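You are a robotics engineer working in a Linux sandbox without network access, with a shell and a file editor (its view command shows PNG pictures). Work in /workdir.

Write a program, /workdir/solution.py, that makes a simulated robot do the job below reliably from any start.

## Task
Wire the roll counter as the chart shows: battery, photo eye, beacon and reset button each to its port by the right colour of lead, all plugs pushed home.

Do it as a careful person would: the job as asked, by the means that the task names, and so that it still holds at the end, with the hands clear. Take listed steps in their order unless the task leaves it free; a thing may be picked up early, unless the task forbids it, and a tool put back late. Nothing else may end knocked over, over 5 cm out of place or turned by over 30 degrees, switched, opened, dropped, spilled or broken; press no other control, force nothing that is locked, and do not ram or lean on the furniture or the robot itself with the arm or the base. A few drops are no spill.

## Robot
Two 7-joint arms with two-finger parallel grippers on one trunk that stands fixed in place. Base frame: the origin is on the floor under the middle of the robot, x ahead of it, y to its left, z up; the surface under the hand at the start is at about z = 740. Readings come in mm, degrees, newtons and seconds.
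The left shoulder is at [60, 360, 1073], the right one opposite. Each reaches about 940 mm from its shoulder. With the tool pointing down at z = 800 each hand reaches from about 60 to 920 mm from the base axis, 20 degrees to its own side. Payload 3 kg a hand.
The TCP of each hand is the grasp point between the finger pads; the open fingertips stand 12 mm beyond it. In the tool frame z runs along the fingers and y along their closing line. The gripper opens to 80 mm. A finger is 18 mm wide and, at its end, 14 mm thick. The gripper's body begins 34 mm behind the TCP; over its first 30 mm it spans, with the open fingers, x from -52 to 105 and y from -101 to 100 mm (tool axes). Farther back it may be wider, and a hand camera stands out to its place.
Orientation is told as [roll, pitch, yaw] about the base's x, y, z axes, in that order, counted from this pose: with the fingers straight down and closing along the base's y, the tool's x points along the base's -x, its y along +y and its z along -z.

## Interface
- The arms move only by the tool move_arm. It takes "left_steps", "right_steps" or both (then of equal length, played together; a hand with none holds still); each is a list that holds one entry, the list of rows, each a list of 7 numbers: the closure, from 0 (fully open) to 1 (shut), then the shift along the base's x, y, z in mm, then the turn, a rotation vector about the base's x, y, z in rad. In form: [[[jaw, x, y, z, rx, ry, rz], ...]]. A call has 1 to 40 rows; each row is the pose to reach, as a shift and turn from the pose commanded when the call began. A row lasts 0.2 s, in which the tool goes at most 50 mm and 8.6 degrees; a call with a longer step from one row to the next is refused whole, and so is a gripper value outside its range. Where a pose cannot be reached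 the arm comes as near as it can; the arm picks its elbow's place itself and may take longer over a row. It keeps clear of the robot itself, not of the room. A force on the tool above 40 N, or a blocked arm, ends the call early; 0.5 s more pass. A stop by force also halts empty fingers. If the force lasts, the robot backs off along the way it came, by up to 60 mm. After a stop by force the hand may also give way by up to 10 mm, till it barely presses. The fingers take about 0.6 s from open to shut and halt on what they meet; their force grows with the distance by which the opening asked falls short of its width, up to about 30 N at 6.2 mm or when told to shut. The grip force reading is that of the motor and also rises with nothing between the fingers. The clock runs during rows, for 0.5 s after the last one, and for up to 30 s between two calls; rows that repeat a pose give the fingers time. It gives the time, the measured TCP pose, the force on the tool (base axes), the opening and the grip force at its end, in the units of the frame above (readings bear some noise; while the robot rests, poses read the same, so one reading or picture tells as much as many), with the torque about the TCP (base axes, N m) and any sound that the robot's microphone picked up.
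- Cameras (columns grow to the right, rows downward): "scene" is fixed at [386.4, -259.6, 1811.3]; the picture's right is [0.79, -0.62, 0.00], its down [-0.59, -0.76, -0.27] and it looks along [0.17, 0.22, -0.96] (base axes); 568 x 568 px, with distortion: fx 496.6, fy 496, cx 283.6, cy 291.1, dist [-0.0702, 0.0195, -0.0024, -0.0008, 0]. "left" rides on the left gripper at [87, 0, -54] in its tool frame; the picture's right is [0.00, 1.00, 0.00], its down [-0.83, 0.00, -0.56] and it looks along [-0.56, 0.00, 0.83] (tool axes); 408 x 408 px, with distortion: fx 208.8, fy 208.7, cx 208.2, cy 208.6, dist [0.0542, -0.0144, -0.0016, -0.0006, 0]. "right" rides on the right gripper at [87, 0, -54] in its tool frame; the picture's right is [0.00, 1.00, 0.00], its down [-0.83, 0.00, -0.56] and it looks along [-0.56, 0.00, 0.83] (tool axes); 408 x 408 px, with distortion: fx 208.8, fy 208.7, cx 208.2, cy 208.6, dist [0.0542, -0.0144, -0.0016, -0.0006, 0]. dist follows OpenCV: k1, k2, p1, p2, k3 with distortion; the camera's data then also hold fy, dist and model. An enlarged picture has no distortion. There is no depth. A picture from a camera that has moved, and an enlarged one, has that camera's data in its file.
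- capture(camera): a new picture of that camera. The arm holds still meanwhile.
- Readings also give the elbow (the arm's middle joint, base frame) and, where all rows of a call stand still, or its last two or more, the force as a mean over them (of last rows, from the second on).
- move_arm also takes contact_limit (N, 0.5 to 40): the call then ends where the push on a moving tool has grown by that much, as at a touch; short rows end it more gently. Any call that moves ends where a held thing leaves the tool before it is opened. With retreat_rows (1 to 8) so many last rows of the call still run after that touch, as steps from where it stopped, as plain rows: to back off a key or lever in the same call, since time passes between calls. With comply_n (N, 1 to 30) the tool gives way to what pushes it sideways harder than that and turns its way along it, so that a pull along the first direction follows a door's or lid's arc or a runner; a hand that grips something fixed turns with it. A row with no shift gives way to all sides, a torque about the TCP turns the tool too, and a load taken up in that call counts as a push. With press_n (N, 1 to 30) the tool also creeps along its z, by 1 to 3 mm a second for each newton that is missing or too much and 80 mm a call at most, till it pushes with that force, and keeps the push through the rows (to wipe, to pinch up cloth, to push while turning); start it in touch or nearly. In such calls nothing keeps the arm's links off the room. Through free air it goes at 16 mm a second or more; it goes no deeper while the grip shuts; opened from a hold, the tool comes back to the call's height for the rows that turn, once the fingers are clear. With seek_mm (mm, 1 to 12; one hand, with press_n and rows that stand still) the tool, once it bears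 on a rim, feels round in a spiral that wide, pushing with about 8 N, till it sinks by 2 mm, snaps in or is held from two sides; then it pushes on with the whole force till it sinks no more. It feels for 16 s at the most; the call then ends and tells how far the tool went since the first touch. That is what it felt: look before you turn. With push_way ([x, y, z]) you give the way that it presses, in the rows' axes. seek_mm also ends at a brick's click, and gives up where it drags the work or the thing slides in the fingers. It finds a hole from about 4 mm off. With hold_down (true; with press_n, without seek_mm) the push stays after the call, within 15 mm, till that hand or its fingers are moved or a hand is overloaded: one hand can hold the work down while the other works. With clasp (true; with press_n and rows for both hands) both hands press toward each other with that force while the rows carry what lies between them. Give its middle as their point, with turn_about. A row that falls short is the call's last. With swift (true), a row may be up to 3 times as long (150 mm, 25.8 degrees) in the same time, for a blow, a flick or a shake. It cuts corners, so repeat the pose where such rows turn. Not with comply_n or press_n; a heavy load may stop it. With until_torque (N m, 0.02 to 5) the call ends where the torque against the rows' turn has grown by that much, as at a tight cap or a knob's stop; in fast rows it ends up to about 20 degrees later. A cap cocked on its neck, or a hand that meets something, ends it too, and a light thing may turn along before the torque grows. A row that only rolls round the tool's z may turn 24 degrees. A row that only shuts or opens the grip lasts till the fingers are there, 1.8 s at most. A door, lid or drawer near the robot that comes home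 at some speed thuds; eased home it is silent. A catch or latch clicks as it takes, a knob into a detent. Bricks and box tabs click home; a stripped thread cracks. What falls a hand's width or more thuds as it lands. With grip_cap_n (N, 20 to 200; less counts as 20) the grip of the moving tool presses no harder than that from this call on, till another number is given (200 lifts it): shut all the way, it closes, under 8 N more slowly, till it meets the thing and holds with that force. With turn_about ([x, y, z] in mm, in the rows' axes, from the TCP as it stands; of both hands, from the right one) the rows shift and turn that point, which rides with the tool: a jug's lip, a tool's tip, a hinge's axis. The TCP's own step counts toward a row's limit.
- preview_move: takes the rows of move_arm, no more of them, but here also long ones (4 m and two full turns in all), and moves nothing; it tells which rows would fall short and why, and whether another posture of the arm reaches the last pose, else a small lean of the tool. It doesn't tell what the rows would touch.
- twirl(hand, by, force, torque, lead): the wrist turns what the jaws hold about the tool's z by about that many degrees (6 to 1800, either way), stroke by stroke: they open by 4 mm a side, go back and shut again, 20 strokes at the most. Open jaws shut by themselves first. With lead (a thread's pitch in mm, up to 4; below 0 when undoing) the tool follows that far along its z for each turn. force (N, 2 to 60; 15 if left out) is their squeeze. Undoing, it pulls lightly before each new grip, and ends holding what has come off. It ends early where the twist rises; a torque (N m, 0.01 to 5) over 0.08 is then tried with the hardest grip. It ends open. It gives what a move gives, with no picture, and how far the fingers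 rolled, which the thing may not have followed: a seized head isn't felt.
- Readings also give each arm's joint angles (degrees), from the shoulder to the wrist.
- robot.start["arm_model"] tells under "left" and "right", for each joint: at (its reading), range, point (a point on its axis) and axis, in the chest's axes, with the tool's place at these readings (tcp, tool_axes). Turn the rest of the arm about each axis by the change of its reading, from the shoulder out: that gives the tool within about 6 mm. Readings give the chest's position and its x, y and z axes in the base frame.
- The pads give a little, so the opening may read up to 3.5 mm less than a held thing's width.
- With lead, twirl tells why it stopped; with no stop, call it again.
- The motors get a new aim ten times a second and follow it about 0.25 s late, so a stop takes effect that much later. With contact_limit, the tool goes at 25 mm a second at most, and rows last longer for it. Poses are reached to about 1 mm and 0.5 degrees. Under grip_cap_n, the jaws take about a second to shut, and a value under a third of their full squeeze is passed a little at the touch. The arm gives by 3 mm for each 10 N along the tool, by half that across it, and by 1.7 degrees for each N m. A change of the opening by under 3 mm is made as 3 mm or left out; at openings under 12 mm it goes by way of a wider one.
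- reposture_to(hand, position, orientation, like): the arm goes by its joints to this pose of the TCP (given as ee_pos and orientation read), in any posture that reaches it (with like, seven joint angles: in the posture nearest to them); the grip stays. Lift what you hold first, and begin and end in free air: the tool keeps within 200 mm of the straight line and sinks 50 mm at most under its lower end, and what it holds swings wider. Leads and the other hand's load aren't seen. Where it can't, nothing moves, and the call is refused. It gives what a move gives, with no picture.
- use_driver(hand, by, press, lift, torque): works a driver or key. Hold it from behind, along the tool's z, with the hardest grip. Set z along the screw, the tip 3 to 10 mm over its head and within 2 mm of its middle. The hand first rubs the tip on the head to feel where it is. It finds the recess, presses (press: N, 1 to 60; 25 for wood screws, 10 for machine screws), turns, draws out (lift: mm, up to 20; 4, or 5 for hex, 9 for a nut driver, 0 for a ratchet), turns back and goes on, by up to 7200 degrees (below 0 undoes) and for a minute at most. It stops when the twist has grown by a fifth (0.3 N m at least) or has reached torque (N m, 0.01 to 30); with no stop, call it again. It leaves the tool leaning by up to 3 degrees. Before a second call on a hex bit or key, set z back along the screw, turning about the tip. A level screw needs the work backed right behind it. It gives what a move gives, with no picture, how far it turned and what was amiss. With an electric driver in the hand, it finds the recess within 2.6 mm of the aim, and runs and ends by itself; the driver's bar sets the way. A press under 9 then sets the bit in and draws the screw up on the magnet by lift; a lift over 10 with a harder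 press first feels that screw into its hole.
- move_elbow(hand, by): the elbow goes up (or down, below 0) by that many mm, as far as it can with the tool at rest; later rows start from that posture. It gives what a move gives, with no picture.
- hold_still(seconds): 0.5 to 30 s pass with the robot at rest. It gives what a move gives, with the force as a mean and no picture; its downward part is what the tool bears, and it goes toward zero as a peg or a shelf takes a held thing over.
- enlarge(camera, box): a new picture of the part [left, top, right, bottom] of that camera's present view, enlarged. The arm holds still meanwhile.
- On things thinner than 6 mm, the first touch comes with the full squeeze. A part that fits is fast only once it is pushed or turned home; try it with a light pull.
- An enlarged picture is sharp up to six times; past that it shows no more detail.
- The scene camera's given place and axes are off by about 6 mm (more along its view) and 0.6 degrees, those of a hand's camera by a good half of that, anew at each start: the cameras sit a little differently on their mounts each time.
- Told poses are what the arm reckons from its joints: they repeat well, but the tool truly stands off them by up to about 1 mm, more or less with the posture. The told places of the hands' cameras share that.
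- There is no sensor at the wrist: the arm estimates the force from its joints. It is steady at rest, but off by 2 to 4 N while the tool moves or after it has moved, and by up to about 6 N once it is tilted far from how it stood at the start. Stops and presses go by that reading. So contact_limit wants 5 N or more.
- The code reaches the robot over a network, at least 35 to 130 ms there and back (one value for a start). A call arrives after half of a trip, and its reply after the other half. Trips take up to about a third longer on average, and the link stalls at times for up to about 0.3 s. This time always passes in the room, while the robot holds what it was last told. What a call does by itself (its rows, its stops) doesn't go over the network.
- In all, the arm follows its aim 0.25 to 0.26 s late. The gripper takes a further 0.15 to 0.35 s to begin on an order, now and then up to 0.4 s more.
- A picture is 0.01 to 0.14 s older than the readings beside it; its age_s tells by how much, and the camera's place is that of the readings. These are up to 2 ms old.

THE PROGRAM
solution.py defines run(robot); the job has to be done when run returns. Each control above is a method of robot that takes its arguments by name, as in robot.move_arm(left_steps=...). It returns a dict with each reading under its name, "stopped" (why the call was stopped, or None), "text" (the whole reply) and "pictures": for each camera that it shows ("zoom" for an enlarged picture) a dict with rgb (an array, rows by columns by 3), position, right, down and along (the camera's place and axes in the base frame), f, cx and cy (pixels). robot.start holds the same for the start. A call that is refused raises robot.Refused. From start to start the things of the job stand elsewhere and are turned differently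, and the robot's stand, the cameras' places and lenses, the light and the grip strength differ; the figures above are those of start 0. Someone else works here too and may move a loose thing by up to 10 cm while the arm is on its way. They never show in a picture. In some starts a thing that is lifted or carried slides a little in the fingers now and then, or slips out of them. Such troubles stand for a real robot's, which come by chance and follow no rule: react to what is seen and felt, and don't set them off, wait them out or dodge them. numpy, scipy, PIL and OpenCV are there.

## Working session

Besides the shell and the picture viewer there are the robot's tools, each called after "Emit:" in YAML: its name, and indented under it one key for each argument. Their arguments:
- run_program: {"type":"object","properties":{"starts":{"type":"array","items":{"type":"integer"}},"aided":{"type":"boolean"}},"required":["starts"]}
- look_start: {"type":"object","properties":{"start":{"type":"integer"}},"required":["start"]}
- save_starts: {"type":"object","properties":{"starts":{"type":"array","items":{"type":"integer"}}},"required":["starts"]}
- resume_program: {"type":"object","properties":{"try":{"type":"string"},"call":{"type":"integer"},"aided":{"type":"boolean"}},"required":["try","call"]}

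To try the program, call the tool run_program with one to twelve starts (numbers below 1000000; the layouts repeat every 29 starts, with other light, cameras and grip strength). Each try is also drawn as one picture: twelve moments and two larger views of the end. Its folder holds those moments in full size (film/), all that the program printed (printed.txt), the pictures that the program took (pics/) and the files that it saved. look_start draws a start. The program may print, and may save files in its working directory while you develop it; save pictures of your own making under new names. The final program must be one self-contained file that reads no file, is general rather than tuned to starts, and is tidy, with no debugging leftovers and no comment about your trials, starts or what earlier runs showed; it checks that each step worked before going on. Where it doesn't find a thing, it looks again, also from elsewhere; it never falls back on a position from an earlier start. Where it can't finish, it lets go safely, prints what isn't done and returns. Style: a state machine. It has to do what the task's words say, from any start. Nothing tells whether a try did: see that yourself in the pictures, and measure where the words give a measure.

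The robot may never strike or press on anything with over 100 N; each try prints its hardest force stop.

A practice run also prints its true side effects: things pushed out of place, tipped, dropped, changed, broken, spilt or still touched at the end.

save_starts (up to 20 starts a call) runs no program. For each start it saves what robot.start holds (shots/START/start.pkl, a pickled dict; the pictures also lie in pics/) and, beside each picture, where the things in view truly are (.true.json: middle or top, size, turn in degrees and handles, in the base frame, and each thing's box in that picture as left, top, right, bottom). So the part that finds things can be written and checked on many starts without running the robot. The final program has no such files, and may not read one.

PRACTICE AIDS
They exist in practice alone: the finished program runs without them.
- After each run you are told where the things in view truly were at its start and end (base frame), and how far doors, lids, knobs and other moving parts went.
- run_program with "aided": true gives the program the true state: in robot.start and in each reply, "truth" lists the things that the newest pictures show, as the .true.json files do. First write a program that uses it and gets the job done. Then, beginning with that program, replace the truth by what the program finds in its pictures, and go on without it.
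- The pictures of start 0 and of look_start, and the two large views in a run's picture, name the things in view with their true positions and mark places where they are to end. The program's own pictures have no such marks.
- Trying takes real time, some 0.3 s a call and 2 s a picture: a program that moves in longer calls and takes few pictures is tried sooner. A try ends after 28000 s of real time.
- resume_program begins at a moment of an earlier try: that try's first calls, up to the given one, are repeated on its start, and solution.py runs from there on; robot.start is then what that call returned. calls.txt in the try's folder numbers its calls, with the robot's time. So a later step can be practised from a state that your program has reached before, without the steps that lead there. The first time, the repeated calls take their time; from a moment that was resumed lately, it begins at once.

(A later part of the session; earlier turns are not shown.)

```bash
cd /workdir && cat build.sh && wc -l src/*.py && cat src/a_head.py src/b_row.py
```

```text
#!/bin/bash
cd /workdir
if [ "$1" = dev ]; then cat src/[a-z]_*.py dev/tail.py > solution.py; else cat src/[a-z]_*.py > solution.py; fi
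python3 -m py_compile solution.py && (python3 -m pyflakes solution.py 2>/dev/null; wc -l solution.py)
  180 src/a_head.py
  106 src/b_row.py
   53 src/c_room.py
  246 src/d_leads.py
  103 src/e_arm.py
  250 src/f_plan.py
  354 src/g_job.py
 1292 total
"""Wires the roll counter: each device to its port, by the lead that the chart shows.

The program finds the row of boxes, calibrates both hand cameras on its sockets and then
works through the leads with a state machine (class Job). Lengths are in mm, angles in
degrees. All planning is done in the row's frame: x points into the boxes' faces, y to the
left along them, z up from the table.
"""
from dataclasses import dataclass

import cv2
import numpy as np
from scipy import ndimage, optimize, sparse, spatial
from scipy.spatial.transform import Rotation


@dataclass(frozen=True)
class Lead:
    colour: str
    hue: float
    hue_range: float
    pin: float      # length of the plugs' pins
    device: str
    port: str
    hand: str       # the side on which it is laid out


# The chart.
LEADS = (Lead("red", 2, 9, 10, "battery", "12 V", "left"),
         Lead("yellow", 47, 9, 14, "photo eye", "SENSOR", "left"),
         Lead("blue", 211, 18, 14, "beacon", "LAMP", "right"),
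         Lead("green", 139, 22, 30, "reset button", "RESET", "right"))

# The equipment: where each socket sits along the row, and the sizes of plug and cord.
SOCKETS = {"battery": 225.0, "photo eye": 143.0, "LAMP": 67.5, "12 V": 22.5,
           "RESET": -22.5, "SENSOR": -67.5, "beacon": -143.0, "reset button": -225.0}
SOCKET_HEIGHT = 40.0
BODY_RADIUS, BODY_LENGTH, BOOT_RADIUS, BOOT_LENGTH = 7.0, 30.0, 5.0, 10.0
CORD_RADIUS, CORD_LENGTH = 2.5, 390.0
TABLE_HEIGHT = 740.0

# The robot.
SIDE = {"left": 1, "right": -1}
SHOULDER = np.array([60.0, 360.0, 0.0])     # the left one, from the chest
WRIST = np.array([88.0, 0.0, -207.0])       # in the tool's frame
ARM_LENGTH = 705.0                          # from the shoulder to the wrist
FULL_OPENING, FINGER_WIDTH, FINGER_THICKNESS = 80.0, 18.0, 14.0
FINGERTIP = 12.0                            # beyond the TCP

# The way of working. A plug is held with the fingers leaning ahead, which keeps the hand off the boxes.
GRIP_TILT = 25.0
GRIP_BEHIND = 24.0                          # the TCP behind the front of the plug's body
GRIP_HEIGHT = 16.6                          # the TCP over the table as a plug is taken
TIP_HEIGHT = 1.9                            # its fingertips then
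PINCH_TIP_HEIGHT = 1.3                      # the fingertips as a cord is taken
SKEWS = (0, -13, 13, -26, 26)
WIDE_SKEWS = (*SKEWS, -36, 36, -45, 45)
CARRY_HEIGHT, SAFE_HEIGHT, HOIST_HEIGHT = 80.0, 150.0, 410.0
TRIES_PER_LEAD = 14

UP = np.array([0.0, 0.0, 1.0])


# ---------------------------------------------------------------- geometry

def unit(v):
    return v / np.linalg.norm(v, axis=-1, keepdims=True)


def heading(yaw):
    return np.array([np.cos(np.radians(yaw)), np.sin(np.radians(yaw)), 0.0])


def yaw_of(v):
    return float(np.degrees(np.arctan2(v[1], v[0])))


def wrap(angle):
    return (angle + 180) % 360 - 180


def lattice(*axes):
    return np.array(np.meshgrid(*axes), float).reshape(len(axes), -1).T


@dataclass(frozen=True)
class Pose:
    p: np.ndarray
    R: np.ndarray

    def __matmul__(self, other):
        return Pose(self.p + self.R @ other.p, self.R @ other.R)

    def inverse(self):
        return Pose(-self.R.T @ self.p, self.R.T)

    def apply(self, points):
        return np.asarray(points, float) @ self.R.T + self.p


def pose_from(six):
    return Pose(np.array(six[:3], float), Rotation.from_rotvec(six[3:], degrees=True).as_matrix())


FINGERS_DOWN = np.diag([-1.0, 1.0, -1.0])


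def stance_at(point, tilt, yaw):
    """A stance of a hand is its TCP, how far its fingers lean ahead from straight down, and its yaw."""
    return np.r_[point, tilt, yaw].astype(float)


def raised(stance, by):
    return stance + [0, 0, by, 0, 0]


def at_height(stance, height):
    return raised(stance, height - stance[2])


def tool_pose(stance):
    turn = Rotation.from_euler("yz", [-stance[3], stance[4]], degrees=True).as_matrix()
    return Pose(stance[:3], turn @ FINGERS_DOWN)


def steps_along(stances, step):
    """The way through these stances, in steps of at most `step` mm and a matching turn."""
    steps = []
    for a, b in zip(stances, stances[1:]):
        count = max(np.linalg.norm((b - a)[:3]) / step, np.linalg.norm((b - a)[3:]) / min(7.5, step / 3), 1)
        steps += list(np.linspace(a, b, int(np.ceil(count)) + 1)[1:])
    return steps


IDENTITY = pose_from([0] * 6)


# ---------------------------------------------------------------- pictures

class View:
    """A picture with its camera; `frame` and `mount` re-express and correct the camera's pose."""

    def __init__(self, picture, frame=IDENTITY, mount=IDENTITY):
        self.rgb = np.asarray(picture["rgb"], np.float32) / 255
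        axes = np.array([picture["right"], picture["down"], picture["along"]], float).T
        told = Pose(np.array(picture["position"], float), Rotation.from_matrix(axes).as_matrix())
        self.pose = frame.inverse() @ told @ mount
        self.focal = np.array([picture["f"], picture.get("fy", picture["f"])], float)
        self.centre = np.array([picture["cx"], picture["cy"]], float)
        self.dist = np.array(picture.get("dist", np.zeros(5)), float)

    def project(self, points, pose=None):
        pose = pose or self.pose
        q = (np.asarray(points, float) - pose.p) @ pose.R
        depth = np.maximum(q[..., 2], 1.0)
        x, y = q[..., 0] / depth, q[..., 1] / depth
        k1, k2, p1, p2, k3 = self.dist
        r2 = np.minimum(x * x + y * y, 2.5)
        gain = 1 + r2 * (k1 + r2 * (k2 + r2 * k3))
        u = x * gain + 2 * p1 * x * y + p2 * (r2 + 2 * x * x)
        v = y * gain + 2 * p2 * x * y + p1 * (r2 + 2 * y * y)
        return np.stack([u, v], -1) * self.focal + self.centre

    def rays(self):
        """The way that each pixel looks."""
        rows, columns = self.rgb.shape[:2]
        level = (lattice(np.arange(columns), np.arange(rows)) - self.centre) / self.focal
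        level = cv2.undistortPoints(level[:, None], np.eye(3), self.dist).reshape(rows, columns, 2)
        return (unit(np.dstack([level, np.ones((rows, columns))])) @ self.pose.R.T + 1e-9).astype(np.float32)

    def inside(self, pixels, border=0):
        return np.all((pixels >= border) & (pixels <= np.array(self.rgb.shape[1::-1]) - 1 - border), -1)


def sample(image, pixels):
    """Values of an image at an array (rows, columns, 2) of pixel places; 0 outside of it."""
    return cv2.remap(image.astype(np.float32), pixels.astype(np.float32), None, cv2.INTER_LINEAR)


def blur(image, sigma):
    return cv2.GaussianBlur(image.astype(np.float32), (0, 0), sigma)


# ---------------------------------------------------------------- the row of boxes

# Coloured patches of the boxes: hue, hue tolerance, least saturation, points on them.
LANDMARKS = (
    (47, 10, 0.45, np.r_[lattice([5, 18], [123, 143, 163], [76]), lattice([0], [123, 143, 163], [8, 25, 50])]),
    (140, 28, 0.35, np.r_[lattice([4, 58], [-197, -249], [76]), lattice([0], [-197, -223, -249], [8, 25, 50])]),
    (28, 10, 0.62, np.r_[lattice([22, 33, 44], [-154, -143, -132], [120]), lattice([16], [-150, -136], [95, 110])]))
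MOUNT_SPREAD = np.array([2.5, 2.5, 4.5, 0.25, 0.25, 0.25])
HOLE_SPREAD = 0.6
SOCKET_POINTS = np.array([[0, y, SOCKET_HEIGHT] for y in SOCKETS.values()])


def row_frame(x, y, yaw, z=TABLE_HEIGHT):
    return pose_from([x, y, z, 0, 0, yaw])


def place_all(points, candidates):
    """Row points in the base frame, for each candidate (x, y, yaw) of the row."""
    turns = Rotation.from_euler("z", candidates[:, 2], degrees=True).as_matrix()
    origins = np.c_[candidates[:, :2], np.full(len(candidates), TABLE_HEIGHT)]
    return np.einsum("nij,kj->nki", turns, points) + origins[:, None]


def guess_row(views):
    """Rough (x, y, yaw) of the row from its colours, and how many of the patches were seen."""
    maps = []
    for view in views:
        hue, sat, val = cv2.split(cv2.cvtColor(blur(view.rgb, 0.8), cv2.COLOR_RGB2HSV))
        maps.append([blur((abs(wrap(hue - h)) < width) & (sat > least) & (val > 0.1), 2)
                     for h, width, least, _ in LANDMARKS])

    def best(candidates):
        scores = np.zeros((len(LANDMARKS), len(candidates)))
        for k, landmark in enumerate(LANDMARKS):
            points = place_all(landmark[3], candidates)
            for view, colour in zip(views, maps):
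                scores[k] += sample(colour[k], view.project(points)).mean(1)
        i = np.sqrt(scores).sum(0).argmax()
        return candidates[i], int((scores[:, i] > 0.35).sum())

    rough, _ = best(lattice(np.arange(540, 920, 16), np.arange(-240, 241, 16), np.arange(-20, 21, 4)))
    return best(rough + lattice(np.arange(-15, 16, 3), np.arange(-15, 16, 3), np.arange(-4, 4.1, 1)))


def find_holes(view):
    """Centres of the small dark spots that stand alone in a picture."""
    grey = blur(view.rgb.max(2), 0.7)
    response = np.zeros_like(grey)
    size = np.zeros(grey.shape, int)
    for radius in (3, 5, 7, 10):
        ring = cv2.circle(np.zeros((2 * radius + 1,) * 2, np.uint8), (radius, radius), radius, 1)
        around = cv2.erode(grey, ring)
        contrast = (around - grey) / (around + 0.05)
        size[contrast > response + 0.05] = radius
        response = np.maximum(response, contrast)
    peaks = (response > 0.25) & (response == cv2.dilate(response, np.ones((9, 9))))
    holes = []
    for v, u in zip(*np.nonzero(peaks)):
        r = int(size[v, u]) + 1
        offsets = lattice(np.arange(-r, r + 1), np.arange(-r, r + 1))
        offsets = offsets[np.hypot(*offsets.T) <= r]
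        centre = np.array([u, v], float)
        for _ in range(3):
            patch = sample(grey, (centre + offsets)[None])[0]
            weight = np.maximum(0.75 * np.percentile(patch, 60) + 0.25 * patch.min() - patch, 0) + 1e-9
            centre += weight @ offsets / weight.sum()
        if view.inside(centre, r + 2):
            holes.append(centre)
    return np.array(holes).reshape(-1, 2)


def match_sockets(views, rough):
    """Pairs one hand's pictures with the sockets: (view, sockets, pixels) for each, or None."""
    holes = [find_holes(view) for view in views]
    if any(len(h) == 0 for h in holes):
        return None
    trees = [spatial.cKDTree(h) for h in holes]
    candidates = rough + lattice(np.arange(-24, 25, 4), np.arange(-21, 22, 3), np.arange(-4, 4.1, 1))
    points = place_all(SOCKET_POINTS, candidates)
    score = sum(np.exp(-(tree.query(view.project(points))[0] / 8) ** 2).sum(1) for view, tree in zip(views, trees))
    row, mount = np.r_[candidates[score.argmax()], TABLE_HEIGHT], IDENTITY
    for gate in (12, 5, 2.5):
        matches = []
        for view, found, tree in zip(views, holes, trees):
            off, nearest = tree.query(view.project(row_frame(*row).apply(SOCKET_POINTS), view.pose @ mount))
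            matches.append((view, SOCKET_POINTS[off < gate], found[nearest[off < gate]]))
        if sum(len(sockets) for _, sockets, _ in matches) < 3 * len(views):
            return None
        row, (mount,) = calibrate([matches], row)
    return matches


def calibrate(hands, row):
    """Fits the row's (x, y, yaw, z) and the error of each hand's camera mount to the matched sockets."""
    def residuals(x):
        frame, errors = row_frame(*x[:4]), [[(x[3] - TABLE_HEIGHT) / 0.7]]
        for matches, six in zip(hands, x[4:].reshape(-1, 6)):
            errors.append(six / MOUNT_SPREAD)
            errors += [(view.project(frame.apply(sockets), view.pose @ pose_from(six)) - pixels).ravel() / HOLE_SPREAD
                       for view, sockets, pixels in matches]
        return np.concatenate(errors)

    x = optimize.least_squares(residuals, np.r_[row, np.zeros(6 * len(hands))], loss="soft_l1").x
    return x[:4], [pose_from(six) for six in x[4:].reshape(-1, 6)]
```

```bash
cd /workdir && cat src/c_room.py src/d_leads.py src/e_arm.py
```

```text
# ---------------------------------------------------------------- what is in the hand's way

# Solids in the row's frame, each as its lowest and its highest corner.
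BOXES = np.array([
    [[0, 190, 0], [70, 260, 76]], [[44, 197, 0], [66, 253, 90]],            # battery, terminals
    [[0, 118, 0], [60, 168, 76]], [[20, 131, 0], [57, 155, 114]],           # photo eye, head
    [[0, -95, 0], [70, 95, 76]],                                            # counter
    [[0, -168, 0], [60, -118, 76]], [[13, -163, 0], [53, -123, 122]],       # beacon, lamp
    [[0, -257, 0], [64, -193, 76]], [[11, -246, 0], [53, -204, 105]],       # reset box, button
    [[-19, 215, 0], [89, 235, 5]], [[-19, 133, 0], [79, 153, 5]], [[-19, -10, 0], [89, 10, 5]],
    [[-19, -153, 0], [79, -133, 5]], [[-19, -235, 0], [83, -215, 5]],       # screw tabs
    [[160, -205, 0], [400, 205, 50]], [[190, -222, 45], [400, 222, 120]],   # chart on its feet
    [[222, -222, 45], [400, 222, 200]], [[260, -222, 45], [400, 222, 345]]], float)
TABLE_FRONT, TABLE_BACK, TABLE_SIDE = -200.0, 420.0, 640.0


def solids_with(plugged):
    """The boxes, and the room that plugs and their stiff cords take up in these sockets."""
    plug = np.array([[[-BODY_LENGTH - BOOT_LENGTH, -BODY_RADIUS, -BODY_RADIUS], [0, BODY_RADIUS, BODY_RADIUS]],
                     [[-80, -10, -14], [-BODY_LENGTH - BOOT_LENGTH, 10, 3]]])
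    return np.concatenate([BOXES, *[plug + [0, SOCKETS[socket], SOCKET_HEIGHT] for socket in plugged]])


# Points on the outside of the gripper's body, its camera and the wrist, in the tool's frame.
HAND = np.r_[lattice([-24, 0, 24], np.linspace(-102, 102, 18), [-34]),
             lattice([-28, 28], np.linspace(-102, 102, 9), [-55, -100]),
             lattice([-52], [-18, 0, 18], [-44, -64, -84]),
             lattice([77], [-15, 15], [-62]), lattice([95], [-15, 15], [-49]), lattice([111], [-15, 15], [-72]),
             lattice([-55, 55], [-55, 0, 55], [-130, -180, -230])]


def hand_shape(opening):
    finger = np.r_[lattice([-9, 9], [opening / 2, opening / 2 + 14], [12, -6, -20]),
                   lattice([-11, 11], [opening / 2 + 27], [-20, -34])]
    return np.r_[HAND, finger, finger * [1, -1, 1]]


def gaps(points, solids):
    """How far each point is from the nearest solid."""
    outside = np.maximum(np.maximum(solids[:, 0] - points[:, None], points[:, None] - solids[:, 1]), 0)
    return np.sqrt((outside ** 2).sum(2).min(1))


def clearance(stances, shape, solids):
    """The least gap between the solids and a shape that rides with the tool through these stances."""
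    return min(gaps(tool_pose(stance).apply(shape), solids).min() for stance in stances)


def on_table(points, margin=0.0):
    x, y = points[..., 0], points[..., 1]
    return (x > TABLE_FRONT + margin) & (x < TABLE_BACK - margin) & (abs(y) < TABLE_SIDE - margin)


# ---------------------------------------------------------------- the leads

@dataclass(frozen=True)
class Plug:
    centre: np.ndarray      # of its body
    axis: np.ndarray        # towards its pin

    def point(self, ahead):
        return self.centre + np.multiply.outer(ahead, self.axis)

    def beside(self, points):
        """How far to the left of its line these points are."""
        return np.cross(self.axis, points - self.centre)[..., 2]

    @property
    def yaw(self):
        return yaw_of(self.axis)

    @property
    def pitch(self):
        return float(np.degrees(np.arcsin(self.axis[2])))


def ramp(value, zero, one):
    return np.clip((value - zero) / (one - zero), 0, 1)


class Sight:
    """What a picture shows of the leads: for each a map of its colour, with the solids masked out."""

    def __init__(self, view, solids):
        self.view = view
        rays, eye = view.rays(), view.pose.p
        self.free = rays[..., 2] < -0.15
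        for low, high in solids:
            a, b = (low - 1.5 - eye) / rays, (high + 1.5 - eye) / rays
            self.free &= np.maximum(np.minimum(a, b).max(2), 0) > np.maximum(a, b).min(2)
        table = self.free & on_table(eye - rays * eye[2] / np.minimum(rays[..., 2:], -0.15))
        rgb = blur(view.rgb, 0.6)
        rgb /= np.median(rgb[table] if table.sum() > 500 else rgb.reshape(-1, 3), 0) + 1e-3
        self.hue, self.saturation, self.value = cv2.split(cv2.cvtColor(rgb, cv2.COLOR_RGB2HSV))
        self.colours = {lead: self.colour_map(lead) * self.free for lead in LEADS}

    def colour_map(self, lead):
        """1 on the lead's colour, 0 off it, and a half on its edges."""
        chroma = self.saturation * self.value * ramp(abs(wrap(self.hue - lead.hue)), lead.hue_range + 6, lead.hue_range)
        near = np.ones((5, 5))
        vivid = cv2.dilate(ramp(self.saturation, 0.25, 0.42) * ramp(chroma, 0.1, 0.2), near)
        return ramp(chroma / (cv2.dilate(chroma, near) + 1e-3), 0.25, 0.75) * vivid

    def at(self, image, points):
        pixels = self.view.project(points)
        return sample(image, pixels.reshape(-1, pixels.shape[-2], 2)).reshape(pixels.shape[:-1])

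    def from_above(self, lead, height, step=2.0):
        """The colour map redrawn on a level plane: the grid's points and the values there."""
        x, y = np.meshgrid(np.arange(TABLE_FRONT - 90, 300, step), np.arange(-TABLE_SIDE, TABLE_SIDE, step))
        grid = np.dstack([x, y, np.full_like(x, height)])
        near = np.linalg.norm(grid - self.view.pose.p, axis=2) < 620
        return grid, self.at(self.colours[lead], grid) * near

    def cord_points(self, lead):
        """Points along the middle of a lead's cord, taken to lie on the table."""
        grid, colour = self.from_above(lead, CORD_RADIUS)
        labels, _ = ndimage.label(colour > 0.4, np.ones((3, 3)))
        colour = blur(colour * (np.bincount(labels.ravel())[labels] >= 12) * (labels > 0), 1.0)
        return grid[(colour > 0.25) & (colour > 0.8 * cv2.dilate(colour, np.ones((3, 3))))]

    def plug_scores(self, lead, centres, axes):
        """How well plugs at these places fit: a thick coloured body, a dark boot, then the cord."""
        sides = unit(np.cross(axes, centres - self.view.pose.p))

        def read(image, ahead, aside):
            s, t = lattice(ahead, aside).T[..., None]
            return self.at(image, centres[:, None] + s * axes[:, None] + t * sides[:, None])

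        colour = self.colours[lead]
        body = read(colour, [-11, -5, 0, 5, 11], [-4.5, 0, 4.5]).mean(1)
        beside = read(colour, [-10, 0, 10], [-11, 11]).mean(1)
        ahead = read(colour, [27], [-4.5, 0, 4.5]).mean(1)
        boot = read(colour, [-23], [-4.5, 0, 4.5]).mean(1)
        dark = read(ramp(self.value, 0.8, 0.35), [-20, -22], [-1.5, 1.5]).mean(1)
        cord = read(colour, [-32, -39], [-3, 0, 3]).max(1)
        return body * (0.55 + 0.25 * cord + 0.2 * dark) - 0.6 * beside - 0.25 * (ahead + boot)

    def plugs(self, lead):
        """The plugs of a lead that lie in view."""
        grid, colour = self.from_above(lead, BODY_RADIUS)
        thick = cv2.blur(colour, (5, 5))
        spots = grid[thick > max(0.62, np.sort(thick.ravel())[-600])]
        if len(spots) == 0:
            return []
        axes = np.tile([heading(yaw) for yaw in range(0, 360, 10)], (len(spots), 1))
        centres = np.repeat(spots, 36, 0)
        scores = self.plug_scores(lead, centres, axes)
        found = []
        while scores.max() > 0.45 and len(found) < 2:
            i = scores.argmax()
            plug = self.fit_plug(lead, Plug(centres[i], axes[i]))
            scores[np.linalg.norm(centres - centres[i], axis=1) < 13] = 0
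            if (plug and self.view.inside(self.view.project(plug.point(np.array([-38, 38])))).all()
                    and all(np.linalg.norm(plug.centre - other.centre) > 12 for other in found)):
                found.append(plug)
        return found

    def outline(self, plug):
        """Points on the edge of a plug's coloured body as seen from here, and the ways outwards."""
        ray = unit(plug.centre - self.view.pose.p)
        side = unit(np.cross(plug.axis, ray))
        top = np.cross(plug.axis, side)
        from_behind = plug.axis @ ray > 0
        half, edge = BODY_LENGTH / 2, []
        for sign in (-1, 1):
            edge += [(plug.point(s) + sign * BODY_RADIUS * side, sign * side) for s in np.linspace(-12, 12, 7)]
        for angle in np.radians([55, 72, 90, 108, 125]):
            across, up = np.cos(angle) * side, np.sin(angle) * top
            edge.append((plug.point(half) + BODY_RADIUS * (across + (up if from_behind else -up)), plug.axis))
            edge.append((plug.point(-half) + (BOOT_RADIUS if from_behind else BODY_RADIUS) * (across + up), -plug.axis))
        return np.array(edge).transpose(1, 0, 2)

    def fit_plug(self, lead, plug):
        """Moves a plug at its height till its outline lies on the colour's edges; None if it won't."""
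        def placed(x):
            return Plug(np.array([x[0], x[1], plug.centre[2]]), heading(x[2]))

        def residuals(x, edges, ways, used):
            points = self.view.project(self.outline(placed(x))[0])
            return np.r_[(((edges - points) * ways).sum(1) / (ways ** 2).sum(1) - x[3])[used], 0.5 * x[3]]

        x = np.r_[plug.centre[:2], plug.yaw, 0.0]
        for reach in (6.0, 4.0, 3.0):
            points, outwards = self.outline(placed(x))
            steps = np.linspace(-reach, reach, 25)
            profile = self.at(self.colours[lead], points[:, None] + steps[:, None] * outwards[:, None])
            inner, outer = profile[:, :4].mean(1), profile[:, -3:].mean(1)
            used = inner - outer > 0.4
            if used[:14].sum() < 6 or used[14:].sum() < 3:
                return None
            share = np.clip((profile - outer[:, None]) / np.maximum(inner - outer, 0.4)[:, None], 0, 1).mean(1)
            edges = self.view.project(points + (2 * share[:, None] - 1) * reach * outwards)
            ways = self.view.project(points + outwards) - self.view.project(points)
            x = optimize.least_squares(residuals, x, loss="soft_l1", f_scale=0.5, args=(edges, ways, used)).x
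        return placed(x)

    def seated_gap(self, lead, socket):
        """How far the plug in a socket stands out from being home; None if there is no such plug."""
        axis = heading(0)
        home = np.array([-BODY_LENGTH, SOCKETS[socket], SOCKET_HEIGHT])
        side = unit(np.cross(axis, home - self.view.pose.p))
        step, length = 0.25, 32
        ahead, aside = np.arange(-lead.pin - 12, 14, step), np.arange(-11, 11, step)
        colour = self.at(self.colours[lead], home + ahead[:, None, None] * axis + aside[:, None] * side)
        body = ndimage.uniform_filter(colour, (length, int(12 / step)), mode="constant")
        edge = body[length:] - body[:-length]
        return -float(ahead[edge.max(1).argmax() + length // 2]) if edge.max() > 0.55 else None

    def behind(self, points, plug):
        """Which of the points are seen where a plug's body is."""
        rays = unit(points - self.view.pose.p)
        spine = plug.point(np.linspace(-12, 12, 7)) - self.view.pose.p
        return np.linalg.norm(np.cross(rays[:, None], spine), axis=2).min(1) < BODY_RADIUS + 3.5


def arc_colours(view, centres, radius, half_angle):
    """The colours along the upper arcs of circles that face the camera."""
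    angles = np.radians(np.linspace(-half_angle, half_angle, 15))
    spokes = np.c_[0 * angles, np.sin(angles), np.cos(angles)]
    return sample(blur(view.rgb, 1.2), view.project(centres[:, None] + radius * spokes))


def held_plug(view, tcp, lead):
    """The plug between the fingers, seen from behind against a plain face.

    Its height and pitch follow from the arcs of its black boot and of its front rim. Where
    the rim is hidden, the plug points down somewhat more steeply than the line of sight.
    """
    pure = cv2.cvtColor(np.float32([[[lead.hue, 1, 1]]]), cv2.COLOR_HSV2RGB).ravel()
    usual = tcp + [GRIP_BEHIND - BODY_LENGTH, 0, BODY_RADIUS - GRIP_HEIGHT]
    rears = usual + lattice([0], np.arange(-1.5, 1.6, 0.25), np.arange(-6, 8, 0.2))
    inside, outside = (arc_colours(view, rears, BOOT_RADIUS + by, 70) for by in (-0.7, 0.1))
    scores = (outside @ unit(pure - pure.mean()) - np.ptp(inside, axis=2)).mean(1)
    rear = rears[scores.argmax()] if scores.max() > 0.04 else usual

    ray = rear + BODY_RADIUS * UP - view.pose.p
    hidden = rear + BODY_LENGTH * ray / ray[0]
    noses = hidden + np.outer(np.arange(13, -1, -0.1), UP)
    noses = noses[view.inside(view.project(noses + (BODY_RADIUS + 0.8) * UP), 3)]
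    inside, outside = (arc_colours(view, noses, BODY_RADIUS + by, 30) for by in (0, 0.8))
    steps = np.median((outside - inside) / ((outside + inside).max(2, keepdims=True) + 0.1), 1)
    contrast = np.linalg.norm(steps[10:] - steps[:-10], axis=1)
    noses = noses[10:]
    top = np.argmax(np.r_[contrast[:-1] > 0.035, True])
    nose = noses[top + contrast[top:top + 8].argmax()]
    if nose[2] < hidden[2] + 0.3:
        nose = hidden - 1.3 * UP
    return Plug((rear + nose) / 2, unit((nose - rear) * [1, 0, 1]))


@dataclass(frozen=True)
class Lay:
    """How a lead lies: its loose plugs and points along its cord, and the outline of all other leads."""
    lead: Lead
    plugs: list
    cord: np.ndarray
    others: np.ndarray

    @property
    def huddled(self):
        """Whether its two plugs lie too close together for a finger to get between them."""
        return len(self.plugs) == 2 and np.linalg.norm(self.plugs[0].centre - self.plugs[1].centre) < 32

    def clutter(self, but=None):
        """Points, each as thick as a cord and as high as its z, that stand for all that lies about."""
        return np.concatenate([self.cord + CORD_RADIUS * UP, self.others,
                               *[plug_points(plug, self.lead) for plug in self.plugs if plug is not but]])


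def plug_points(plug, lead):
    ahead, aside = np.r_[lattice(np.arange(-13, 14, 4), [-4.5, 4.5]), lattice(np.arange(-24, 16 + lead.pin, 4), [0])].T
    return plug.point(ahead) + np.outer(aside, np.cross(UP, plug.axis)) + BODY_RADIUS * UP


def linked(points, reach=16):
    tree = spatial.cKDTree(points)
    return tree.sparse_distance_matrix(tree, reach).tocsr()


def without_specks(points):
    """Those points that are part of a long strand on the table."""
    if len(points) == 0:
        return points
    _, labels = sparse.csgraph.connected_components(linked(points))
    return points[np.bincount(labels, on_table(points, 5))[labels] >= 25]


def read_lay(sight, lead):
    plugs, cords = {}, {}
    for each in LEADS:
        cords[each] = without_specks(sight.cord_points(each))
        plugs[each] = sight.plugs(each) if len(cords[each]) else []
        for plug in plugs[each]:
            cords[each] = cords[each][~sight.behind(cords[each], plug)]
    others = [Lay(each, plugs[each], cords[each], np.zeros((0, 3))).clutter() for each in LEADS if each != lead]
    return Lay(lead, plugs[lead], cords[lead], np.concatenate(others))


# ---------------------------------------------------------------- an arm

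class Arm:
    """One arm with its camera, moved by stances in the row's frame."""

    def __init__(self, robot, name):
        self.robot, self.name, self.side = robot, name, SIDE[name]
        self.frame, self.mount = row_frame(0, 0, 0), IDENTITY
        self.opening = FULL_OPENING
        self.sounds = []
        self.read(robot.start)
        self.lens = View(robot.start["pictures"][name], self.tool)
        self.shoulder = np.array(robot.start["chest position"]) + SHOULDER * [1, self.side, 1]

    def read(self, reply):
        turn = Rotation.from_euler("xyz", reply[f"{self.name}_orientation"], degrees=True).as_matrix()
        self.tool = Pose(np.array(reply[f"{self.name}_ee_pos"], float), turn @ FINGERS_DOWN)
        self.width = reply[f"{self.name}_width"]
        self.stopped = reply["stopped"]
        self.sounds += [line for line in reply["text"].splitlines() if line.startswith("heard")]

    def heard(self, sound):
        """Whether there was such a sound since the last time that this was asked."""
        before = len(self.sounds)
        self.sounds = [line for line in self.sounds if sound not in line]
        return len(self.sounds) < before

    def holds(self, thickness):
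        return max(thickness - 3.5, 1) < self.width < thickness + 1.5

    @property
    def stance(self):
        pose = self.frame.inverse() @ self.tool
        _, pitch, yaw = Rotation.from_matrix(pose.R @ FINGERS_DOWN).as_euler("xyz", degrees=True)
        return stance_at(pose.p, -pitch, self.wrist_yaw(yaw))

    def wrist_yaw(self, yaw):
        """The same heading, counted within the turn that this wrist has."""
        middle = -60 * self.side
        return middle + wrap(yaw - middle)

    def spare_reach(self, stance):
        """Roughly how much nearer than the arm's limits a stance is."""
        wrist = (self.frame @ tool_pose(stance)).apply(WRIST)
        return min(ARM_LENGTH - np.linalg.norm(wrist - self.shoulder), 155 - abs(stance[4] + 60 * self.side))

    def rows(self, stances):
        poses = [self.frame @ tool_pose(stance) for stance in stances]
        return [[1 - self.opening / FULL_OPENING, *(pose.p - self.tool.p).tolist(),
                 *Rotation.from_matrix(pose.R @ self.tool.R.T).as_rotvec().tolist()] for pose in poses]

    def reaches(self, stances):
        """Asks the robot whether the hand can go from here through these stances."""
        steps = steps_along([self.stance, *stances], 45)
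        steps = [steps[round(i)] for i in np.linspace(0, len(steps) - 1, min(len(steps), 40))]
        return "fall short" not in self.robot.preview_move(**{f"{self.name}_steps": [self.rows(steps)]})["text"]

    def play(self, rows, **options):
        self.read(self.robot.move_arm(**{f"{self.name}_steps": [rows]}, **options))

    def stay(self, rows, **options):
        self.play([[1 - self.opening / FULL_OPENING] + [0.0] * 6] * rows, **options)

    def move(self, stances, step=45, **options):
        """Goes through the stances, `step` mm a row; tells whether it got to the last."""
        steps = steps_along([self.stance, *stances], step)
        for first in range(0, len(steps), 40):
            self.play(self.rows(steps[first:first + 40]), **options)
            if self.stopped:
                return False
        return np.linalg.norm((self.stance - stances[-1])[:3]) < 4

    def way_to(self, goal, solids):
        """A way for the empty hand: straight if that is high and clear, else over the top."""
        here = self.stance
        if (min(here[2], goal[2]) > 90
                and clearance(steps_along([here, goal], 25), hand_shape(FULL_OPENING), solids) > 20):
            return [goal]
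        return [at_height(here, max(here[2], SAFE_HEIGHT)), at_height(goal, max(goal[2], SAFE_HEIGHT)), goal]

    def set_jaws(self, opening):
        self.opening = opening
        self.stay(2)

    def pixels_of(self, points):
        """Where the hand's camera now sees these points."""
        return self.lens.project((self.tool.inverse() @ self.frame).apply(points), self.lens.pose @ self.mount)

    def picture(self):
        return self.robot.capture(camera=self.name)["pictures"][self.name]

    def look(self, at=None):
        """The camera's whole view, or the part of it around the points `at`, enlarged."""
        if at is None:
            return View(self.picture(), self.frame, self.mount)
        size = np.array(self.lens.rgb.shape[1::-1])
        pixels = np.clip(self.pixels_of(at), 0, size)
        side = int(np.clip(np.ptp(pixels, axis=0).max(), size.min() / 6, size.min()))
        corner = np.clip((pixels.min(0) + pixels.max(0) - side) / 2, 0, size - side).astype(int)
        reply = self.robot.enlarge(camera=self.name, box=[*corner.tolist(), *(corner + side).tolist()])
        return View(reply["pictures"]["zoom"], self.frame, self.mount)
```

```bash
cd /workdir && cat src/f_plan.py
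```

```text
# ---------------------------------------------------------------- planning

@dataclass(frozen=True)
class Grasp:
    stance: np.ndarray
    opening: float
    cost: float
    thickness: float    # of what it takes


def tip_drop(tilt):
    """How far the lowest edge of the fingertips is below the TCP."""
    return FINGERTIP * np.cos(np.radians(tilt)) + FINGER_WIDTH / 2 * np.sin(np.radians(tilt))


def spare_room(stance, opening, solids):
    """The hand's least gap to the solids on its way down to a stance."""
    return clearance([raised(stance, by) for by in (0, 25, 60, 120)], hand_shape(opening), solids)


def finger_room(clutter, stance):
    """How far to either side the fingers can reach in a stance before they stand on some of the clutter."""
    offsets = (clutter - stance[:3]) @ tool_pose(stance).R
    in_line = (abs(offsets[:, 0]) < FINGER_WIDTH / 2 + 4) & (offsets[:, 2] < FINGERTIP + 0.5)
    return abs(offsets[in_line, 1]).min(initial=99) - CORD_RADIUS


def grasps_at(arm, point, courses, skews, thickness, tip_height, tilts, clutter, solids, margin=6):
    """The ways to close the fingers round something that runs through `point` along one of the courses.

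    The hand may stand askew to it, since the pads turn it straight as they close.
    """
    grasps = []
    for course, askew, tilt in lattice(courses, skews, tilts):
        stance = stance_at(point * [1, 1, 0] + (tip_height + tip_drop(tilt)) * UP, tilt, arm.wrist_yaw(course + askew))
        snug = thickness / np.cos(np.radians(askew)) + FINGER_WIDTH * np.tan(np.radians(abs(askew)))
        play = min(2 * (finger_room(clutter, stance) - FINGER_THICKNESS - 1) - snug, 18)
        if play >= margin and arm.spare_reach(stance) > 0:
            gap = spare_room(stance, snug + play, solids)
            if gap >= margin:
                cost = 0.5 * abs(askew) + 0.4 * tilt + 2 * max(15 - gap, 0) + 1.5 * (18 - play) + 0.1 * abs(stance[4])
                grasps.append(Grasp(stance, snug + play, cost, thickness))
    return sorted(grasps, key=lambda grasp: grasp.cost)


def plug_grasps(arm, plug, lay, solids, margin):
    """The ways to take a plug as it is to be held for plugging in, best first."""
    point = plug.point(BODY_LENGTH / 2 - GRIP_BEHIND)
    if not on_table(point):
        return []
    clutter = lay.clutter(but=plug)
    clutter = clutter[np.linalg.norm((clutter - plug.point(-25))[:, :2], axis=1) > 9]
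    return grasps_at(arm, point, [plug.yaw], SKEWS, 2 * BODY_RADIUS, TIP_HEIGHT, [GRIP_TILT], clutter, solids, margin)


def seating_stance(stance, plug, lead, socket):
    """Where the hand is when the plug that it holds is home, leaning so as to level it if there is room."""
    tip = tool_pose(stance).inverse().apply(plug.point(BODY_LENGTH / 2 + lead.pin)) * [1, 0, 1]
    for tilt in np.linspace(stance[3] - plug.pitch, stance[3], 6):
        offset = tool_pose(stance_at([0, 0, 0], tilt, 0)).apply(tip)
        home = stance_at([lead.pin, SOCKETS[socket], SOCKET_HEIGHT] - offset, tilt, 0)
        if clearance([home], HAND, BOXES) > 3:
            break
    return home


def carrying_way(start, goal, lead, solids):
    """A low way for a plug to the front of a socket, round the end of the row if need be."""
    plug = tool_pose(stance_at([0, 0, 0], GRIP_TILT, 0)).inverse().apply(
        lattice([0, GRIP_BEHIND, GRIP_BEHIND + lead.pin], [-BODY_RADIUS, BODY_RADIUS], [-tip_drop(GRIP_TILT)]))
    shape = np.r_[hand_shape(2 * BODY_RADIUS), plug]
    last = at_height(goal, max(goal[2], CARRY_HEIGHT))
    ways = [[at_height(start, CARRY_HEIGHT), last, goal]]
    for height in (CARRY_HEIGHT, 115, SAFE_HEIGHT):
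        for yaw, x in lattice([start[4] / 2, start[4], 0], [goal[0], -130]):
            ways.append([at_height(start, height), stance_at([x, start[1], height], GRIP_TILT, yaw), last, goal])
    needed = min(12, clearance([start, goal], shape, solids) - 1)
    return next((way for way in ways if clearance(steps_along(way, 15), shape, solids) > needed), ways[-1])


def hoisting_way(start, goal, side):
    """A way that lifts a lead by one plug till it hangs free, and lays it out beside the row."""
    landing = side * max(side * goal[1] + 260, 440)
    return [at_height(start, 120),
            stance_at([55, landing, HOIST_HEIGHT], GRIP_TILT, 0),
            stance_at([10, landing - side * 150, 300], GRIP_TILT, 0),
            stance_at([-65, goal[1], SAFE_HEIGHT], GRIP_TILT, 0),
            at_height(goal, CARRY_HEIGHT), goal]


def cord_grasps(arm, lay, solids):
    """The ways to pinch a lead's cord where it lies by itself: the index of its point and a grasp, for each."""
    tree = spatial.cKDTree(lay.cord)
    rest = Lay(lay.lead, lay.plugs, lay.cord[:0], lay.others).clutter()
    for i in np.unique(np.round(lay.cord / 10), axis=0, return_index=True)[1]:
        near = lay.cord[tree.query_ball_point(lay.cord[i], 11)]
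        if len(near) > 5 and on_table(lay.cord[i], 3):
            point = lay.cord[tree.query_ball_point(lay.cord[i], 4)].mean(0)
            course = yaw_of(np.linalg.svd(near - near.mean(0))[2][0])
            along, across = abs((lay.cord - point) @ np.c_[heading(course), heading(course + 90)]).T
            apart = lay.cord[(along > 30) | (across > 5 + along ** 2 / 50)] + CORD_RADIUS * UP
            for grasp in grasps_at(arm, point, [course, course + 180], (0, -20, 20, -40, 40), 2 * CORD_RADIUS,
                                   PINCH_TIP_HEIGHT, [0, 15, 30], np.r_[apart, rest], solids)[:2]:
                yield i, grasp


def pinches(arm, lay, plug, solids):
    """Where a lead can be held to shift `plug`: (cost, grasp, length of cord up to it), best first.

    The plug itself, the cord next to it and the bend between two loose plugs give the surest result.
    """
    found = []
    for ahead in (-7, 0, 7) if on_table(plug.centre) else ():
        grasps = grasps_at(arm, plug.point(ahead), [plug.yaw, plug.yaw + 180], WIDE_SKEWS, 2 * BODY_RADIUS,
                           2 * CORD_RADIUS + 0.8, [0], lay.clutter(but=plug), solids)
        found += [(grasp.cost + abs(ahead), grasp, 0) for grasp in grasps[:2]]
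    if len(lay.cord) == 0:
        return found
    ends = spatial.cKDTree(lay.cord).query([each.point(-BODY_LENGTH) for each in (plug, *lay.plugs)])[1]
    lengths = sparse.csgraph.dijkstra(linked(lay.cord), indices=ends)
    for i, grasp in cord_grasps(arm, lay, solids):
        length = CORD_LENGTH - lengths[1:, i].min() if np.isinf(lengths[0, i]) else lengths[0, i]
        doubt = 10 + 0.6 * max(length - 30, 0)
        if len(lay.plugs) == 2:
            doubt = min(doubt, 0.6 * abs(length - CORD_LENGTH / 2))
        if 10 < length < CORD_LENGTH - 80:
            found.append((grasp.cost + min(doubt, 70), grasp, length))
    return sorted(found, key=lambda pinch: pinch[0])


def towed(start, goal, trailer):
    """By how many degrees something at `trailer` swings round while its hitch goes straight to `goal`."""
    back, bar = (start - goal)[:2], (trailer - start)[:2]
    angle = wrap(yaw_of(bar) - yaw_of(back))
    shrink = np.exp(-np.linalg.norm(back) / np.linalg.norm(bar))
    return 2 * np.degrees(np.arctan(np.tan(np.radians(angle) / 2) * shrink)) - angle


def moved(plug, start, goal, swing):
    turn = pose_from([0, 0, 0, 0, 0, swing])
    return Plug(goal + turn.apply(plug.centre - start), turn.apply(plug.axis))


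def place_cost(arm, plug, clutter, anchor, solids):
    """How poor a place this would be for a plug that is to be picked up, allowing for its doubt.

    A lead that is plugged in at `anchor` stays on the table, but draws back a plug that is far from there.
    """
    point = plug.point(BODY_LENGTH / 2 - GRIP_BEHIND) * [1, 1, 0] + GRIP_HEIGHT * UP
    stances = [stance_at(point, GRIP_TILT, arm.wrist_yaw(plug.yaw + askew)) for askew in (-15, 15)]
    gap = max(clearance([stance], hand_shape(36), solids) for stance in stances)
    crowd = np.linalg.norm((clutter - point)[:, :2], axis=1).min(initial=99)
    border, stretch = (150, 0) if anchor is None else (70, np.linalg.norm(plug.centre - anchor))
    return (3 * max(35 - gap, 0) + 3 * max(30 - max(map(arm.spare_reach, stances)), 0) + 3.5 * max(42 - crowd, 0)
            + 1.5 * max(TABLE_FRONT + border - plug.centre[0], 0) + 3 * max(abs(plug.centre[1]) + 110 - TABLE_SIDE, 0)
            + 0.3 * max(abs(plug.yaw) - 20, 0) + 1.5 * max(stretch - 255, 0))


def resting_stance(arm, clutter, anchor, solids):
    """Where to put down a plug that is in the hand."""
    places = lattice(np.arange(-120, 100, 30), arm.side * np.arange(20, 480, 40), [GRIP_HEIGHT])
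    place = min(places, key=lambda place: place_cost(arm, Plug(place, heading(0)), clutter, anchor, solids)
                + 0.1 * np.linalg.norm(place - arm.stance[:3]))
    return stance_at(place, arm.stance[3], 0)


def carries(arm, start, plug, lay, anchor, solids):
    """Short moves of a plug that is held closely: (cost, goal, swing) for each."""
    far_cord = lay.cord[np.linalg.norm(lay.cord - plug.centre, axis=1) > 70]
    clutter = np.concatenate([far_cord, Lay(lay.lead, lay.plugs, far_cord[:0], lay.others).clutter(but=plug)])
    front = lay.cord[:, 0].min(initial=0)
    for dx, dy, swing in lattice(np.arange(-125, 76, 25), np.arange(-125, 126, 25), [-20, 0, 20]):
        if 20 < np.hypot(dx, dy) < 140:
            goal = start + [dx, dy, 0]
            overhang = max(TABLE_FRONT - front - dx, 0) if dx < 0 else 0
            after = moved(plug, start, goal, swing)
            crossed = sum(other.beside(plug.centre) * other.beside(after.centre) < 0
                          for other in lay.plugs if other is not plug)
            yield (0.3 * np.hypot(dx, dy) + 0.4 * abs(swing) + 0.7 * overhang + 50 * crossed
                   + place_cost(arm, after, clutter, anchor, solids)), goal, swing


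def tows(arm, start, plug, lay, anchor, solids):
    """Straight tows of a lead with its plugs trailing: (cost, goal, swing) for each."""
    middle = np.mean([each.centre for each in lay.plugs], 0)
    others = spatial.cKDTree(np.r_[lay.others[:, :2], [[9e3, 0]]])
    for goal in lattice(np.arange(TABLE_FRONT + 12, 101, 30), arm.side * np.arange(20, 581, 35), [0]):
        angle = abs(wrap(yaw_of(middle - start) - yaw_of(start - goal)))
        if angle > 100 or np.linalg.norm(goal - start) < 40:
            continue
        hitches = np.linspace(start, goal, 7)[1:]
        trail = np.array([moved(each, start, hitch, towed(start, hitch, middle)).centre
                          for hitch in hitches for each in lay.plugs])
        swing = towed(start, goal, middle)
        yield (0.1 * np.linalg.norm(goal - start) + 0.4 * max(angle - 45, 0) + 4 * (gaps(trail, solids) < 5).sum()
               + 5 * (others.query(trail[:, :2])[0] < 15).sum() + 80 * lay.huddled
               + place_cost(arm, moved(plug, start, goal, swing), lay.others, anchor, solids)), goal, swing


def plan_shift(arm, lay, plug, anchor, spent, solids):
    """Where to pinch a lead and how to move it, so that `plug` comes to lie in the open.

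    `anchor` is where its cord leaves the other plug if that is in already; places in `spent`
    have been tried in vain. Returns the grasp and the way from it, or None.
    """
    plans, tried = [], []
    for cost, grasp, length in pinches(arm, lay, plug, solids):
        start = grasp.stance[:3] * [1, 1, 0]
        if any(np.linalg.norm(grasp.stance - other) < 40 for other in tried):
            continue
        tried.append(grasp.stance)
        cost += 60 * sum(np.linalg.norm(start - other) < 25 for other in spent)
        for more, goal, swing in (carries if length < 70 else tows)(arm, start, plug, lay, anchor, solids):
            end = stance_at(goal + grasp.stance[2] * UP, grasp.stance[3], grasp.stance[4] + swing)
            if (on_table(goal, 10) and arm.spare_reach(end) > 0
                    and (anchor is None or np.linalg.norm(goal - anchor) < CORD_LENGTH - length - 20)):
                plans.append((cost + more, grasp, end))
        if len(tried) == 8:
            break
    for _, grasp, end in sorted(plans, key=lambda plan: plan[0])[:100]:
        for lift in (18, 45, 75):
            way = [raised(grasp.stance, lift), raised(end, lift), end]
            if clearance(steps_along(way, 15), hand_shape(grasp.opening), solids) > 5:
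                if arm.reaches(arm.way_to(grasp.stance, solids) + way):
                    return grasp, way
                break
    return None


def plan_hang(arm, lay, solids):
    """Where to pinch a tangled lead, and a way that lets it hang out and lays it down with its plugs ahead.

    It is held a little off its middle, so that the plugs come to lie one behind the other.
    """
    if len(lay.cord) == 0:
        return None
    ends = np.mean([plug.centre for plug in lay.plugs] or lay.cord, 0)
    aside = min(arm.side * np.arange(385, 521, 35),
                key=lambda y: place_cost(arm, Plug(np.array([30, y, 0]), heading(0)), lay.others, None, solids))
    grasps = [grasp for _, grasp in cord_grasps(arm, lay, solids)]
    grasps.sort(key=lambda grasp: grasp.cost + abs(np.linalg.norm(grasp.stance[:3] - ends) - 140))
    for grasp in grasps[:20]:
        _, _, height, tilt, yaw = grasp.stance
        end = stance_at([TABLE_FRONT + 35, aside, height], tilt, yaw - yaw_of(ends - grasp.stance[:3]))
        way = [raised(grasp.stance, SAFE_HEIGHT), end + [185, 0, 290, 0, 0], raised(end, 25), end]
        if arm.spare_reach(end) > 0 and arm.reaches(arm.way_to(grasp.stance, solids) + way):
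            return grasp, way
    return None
```

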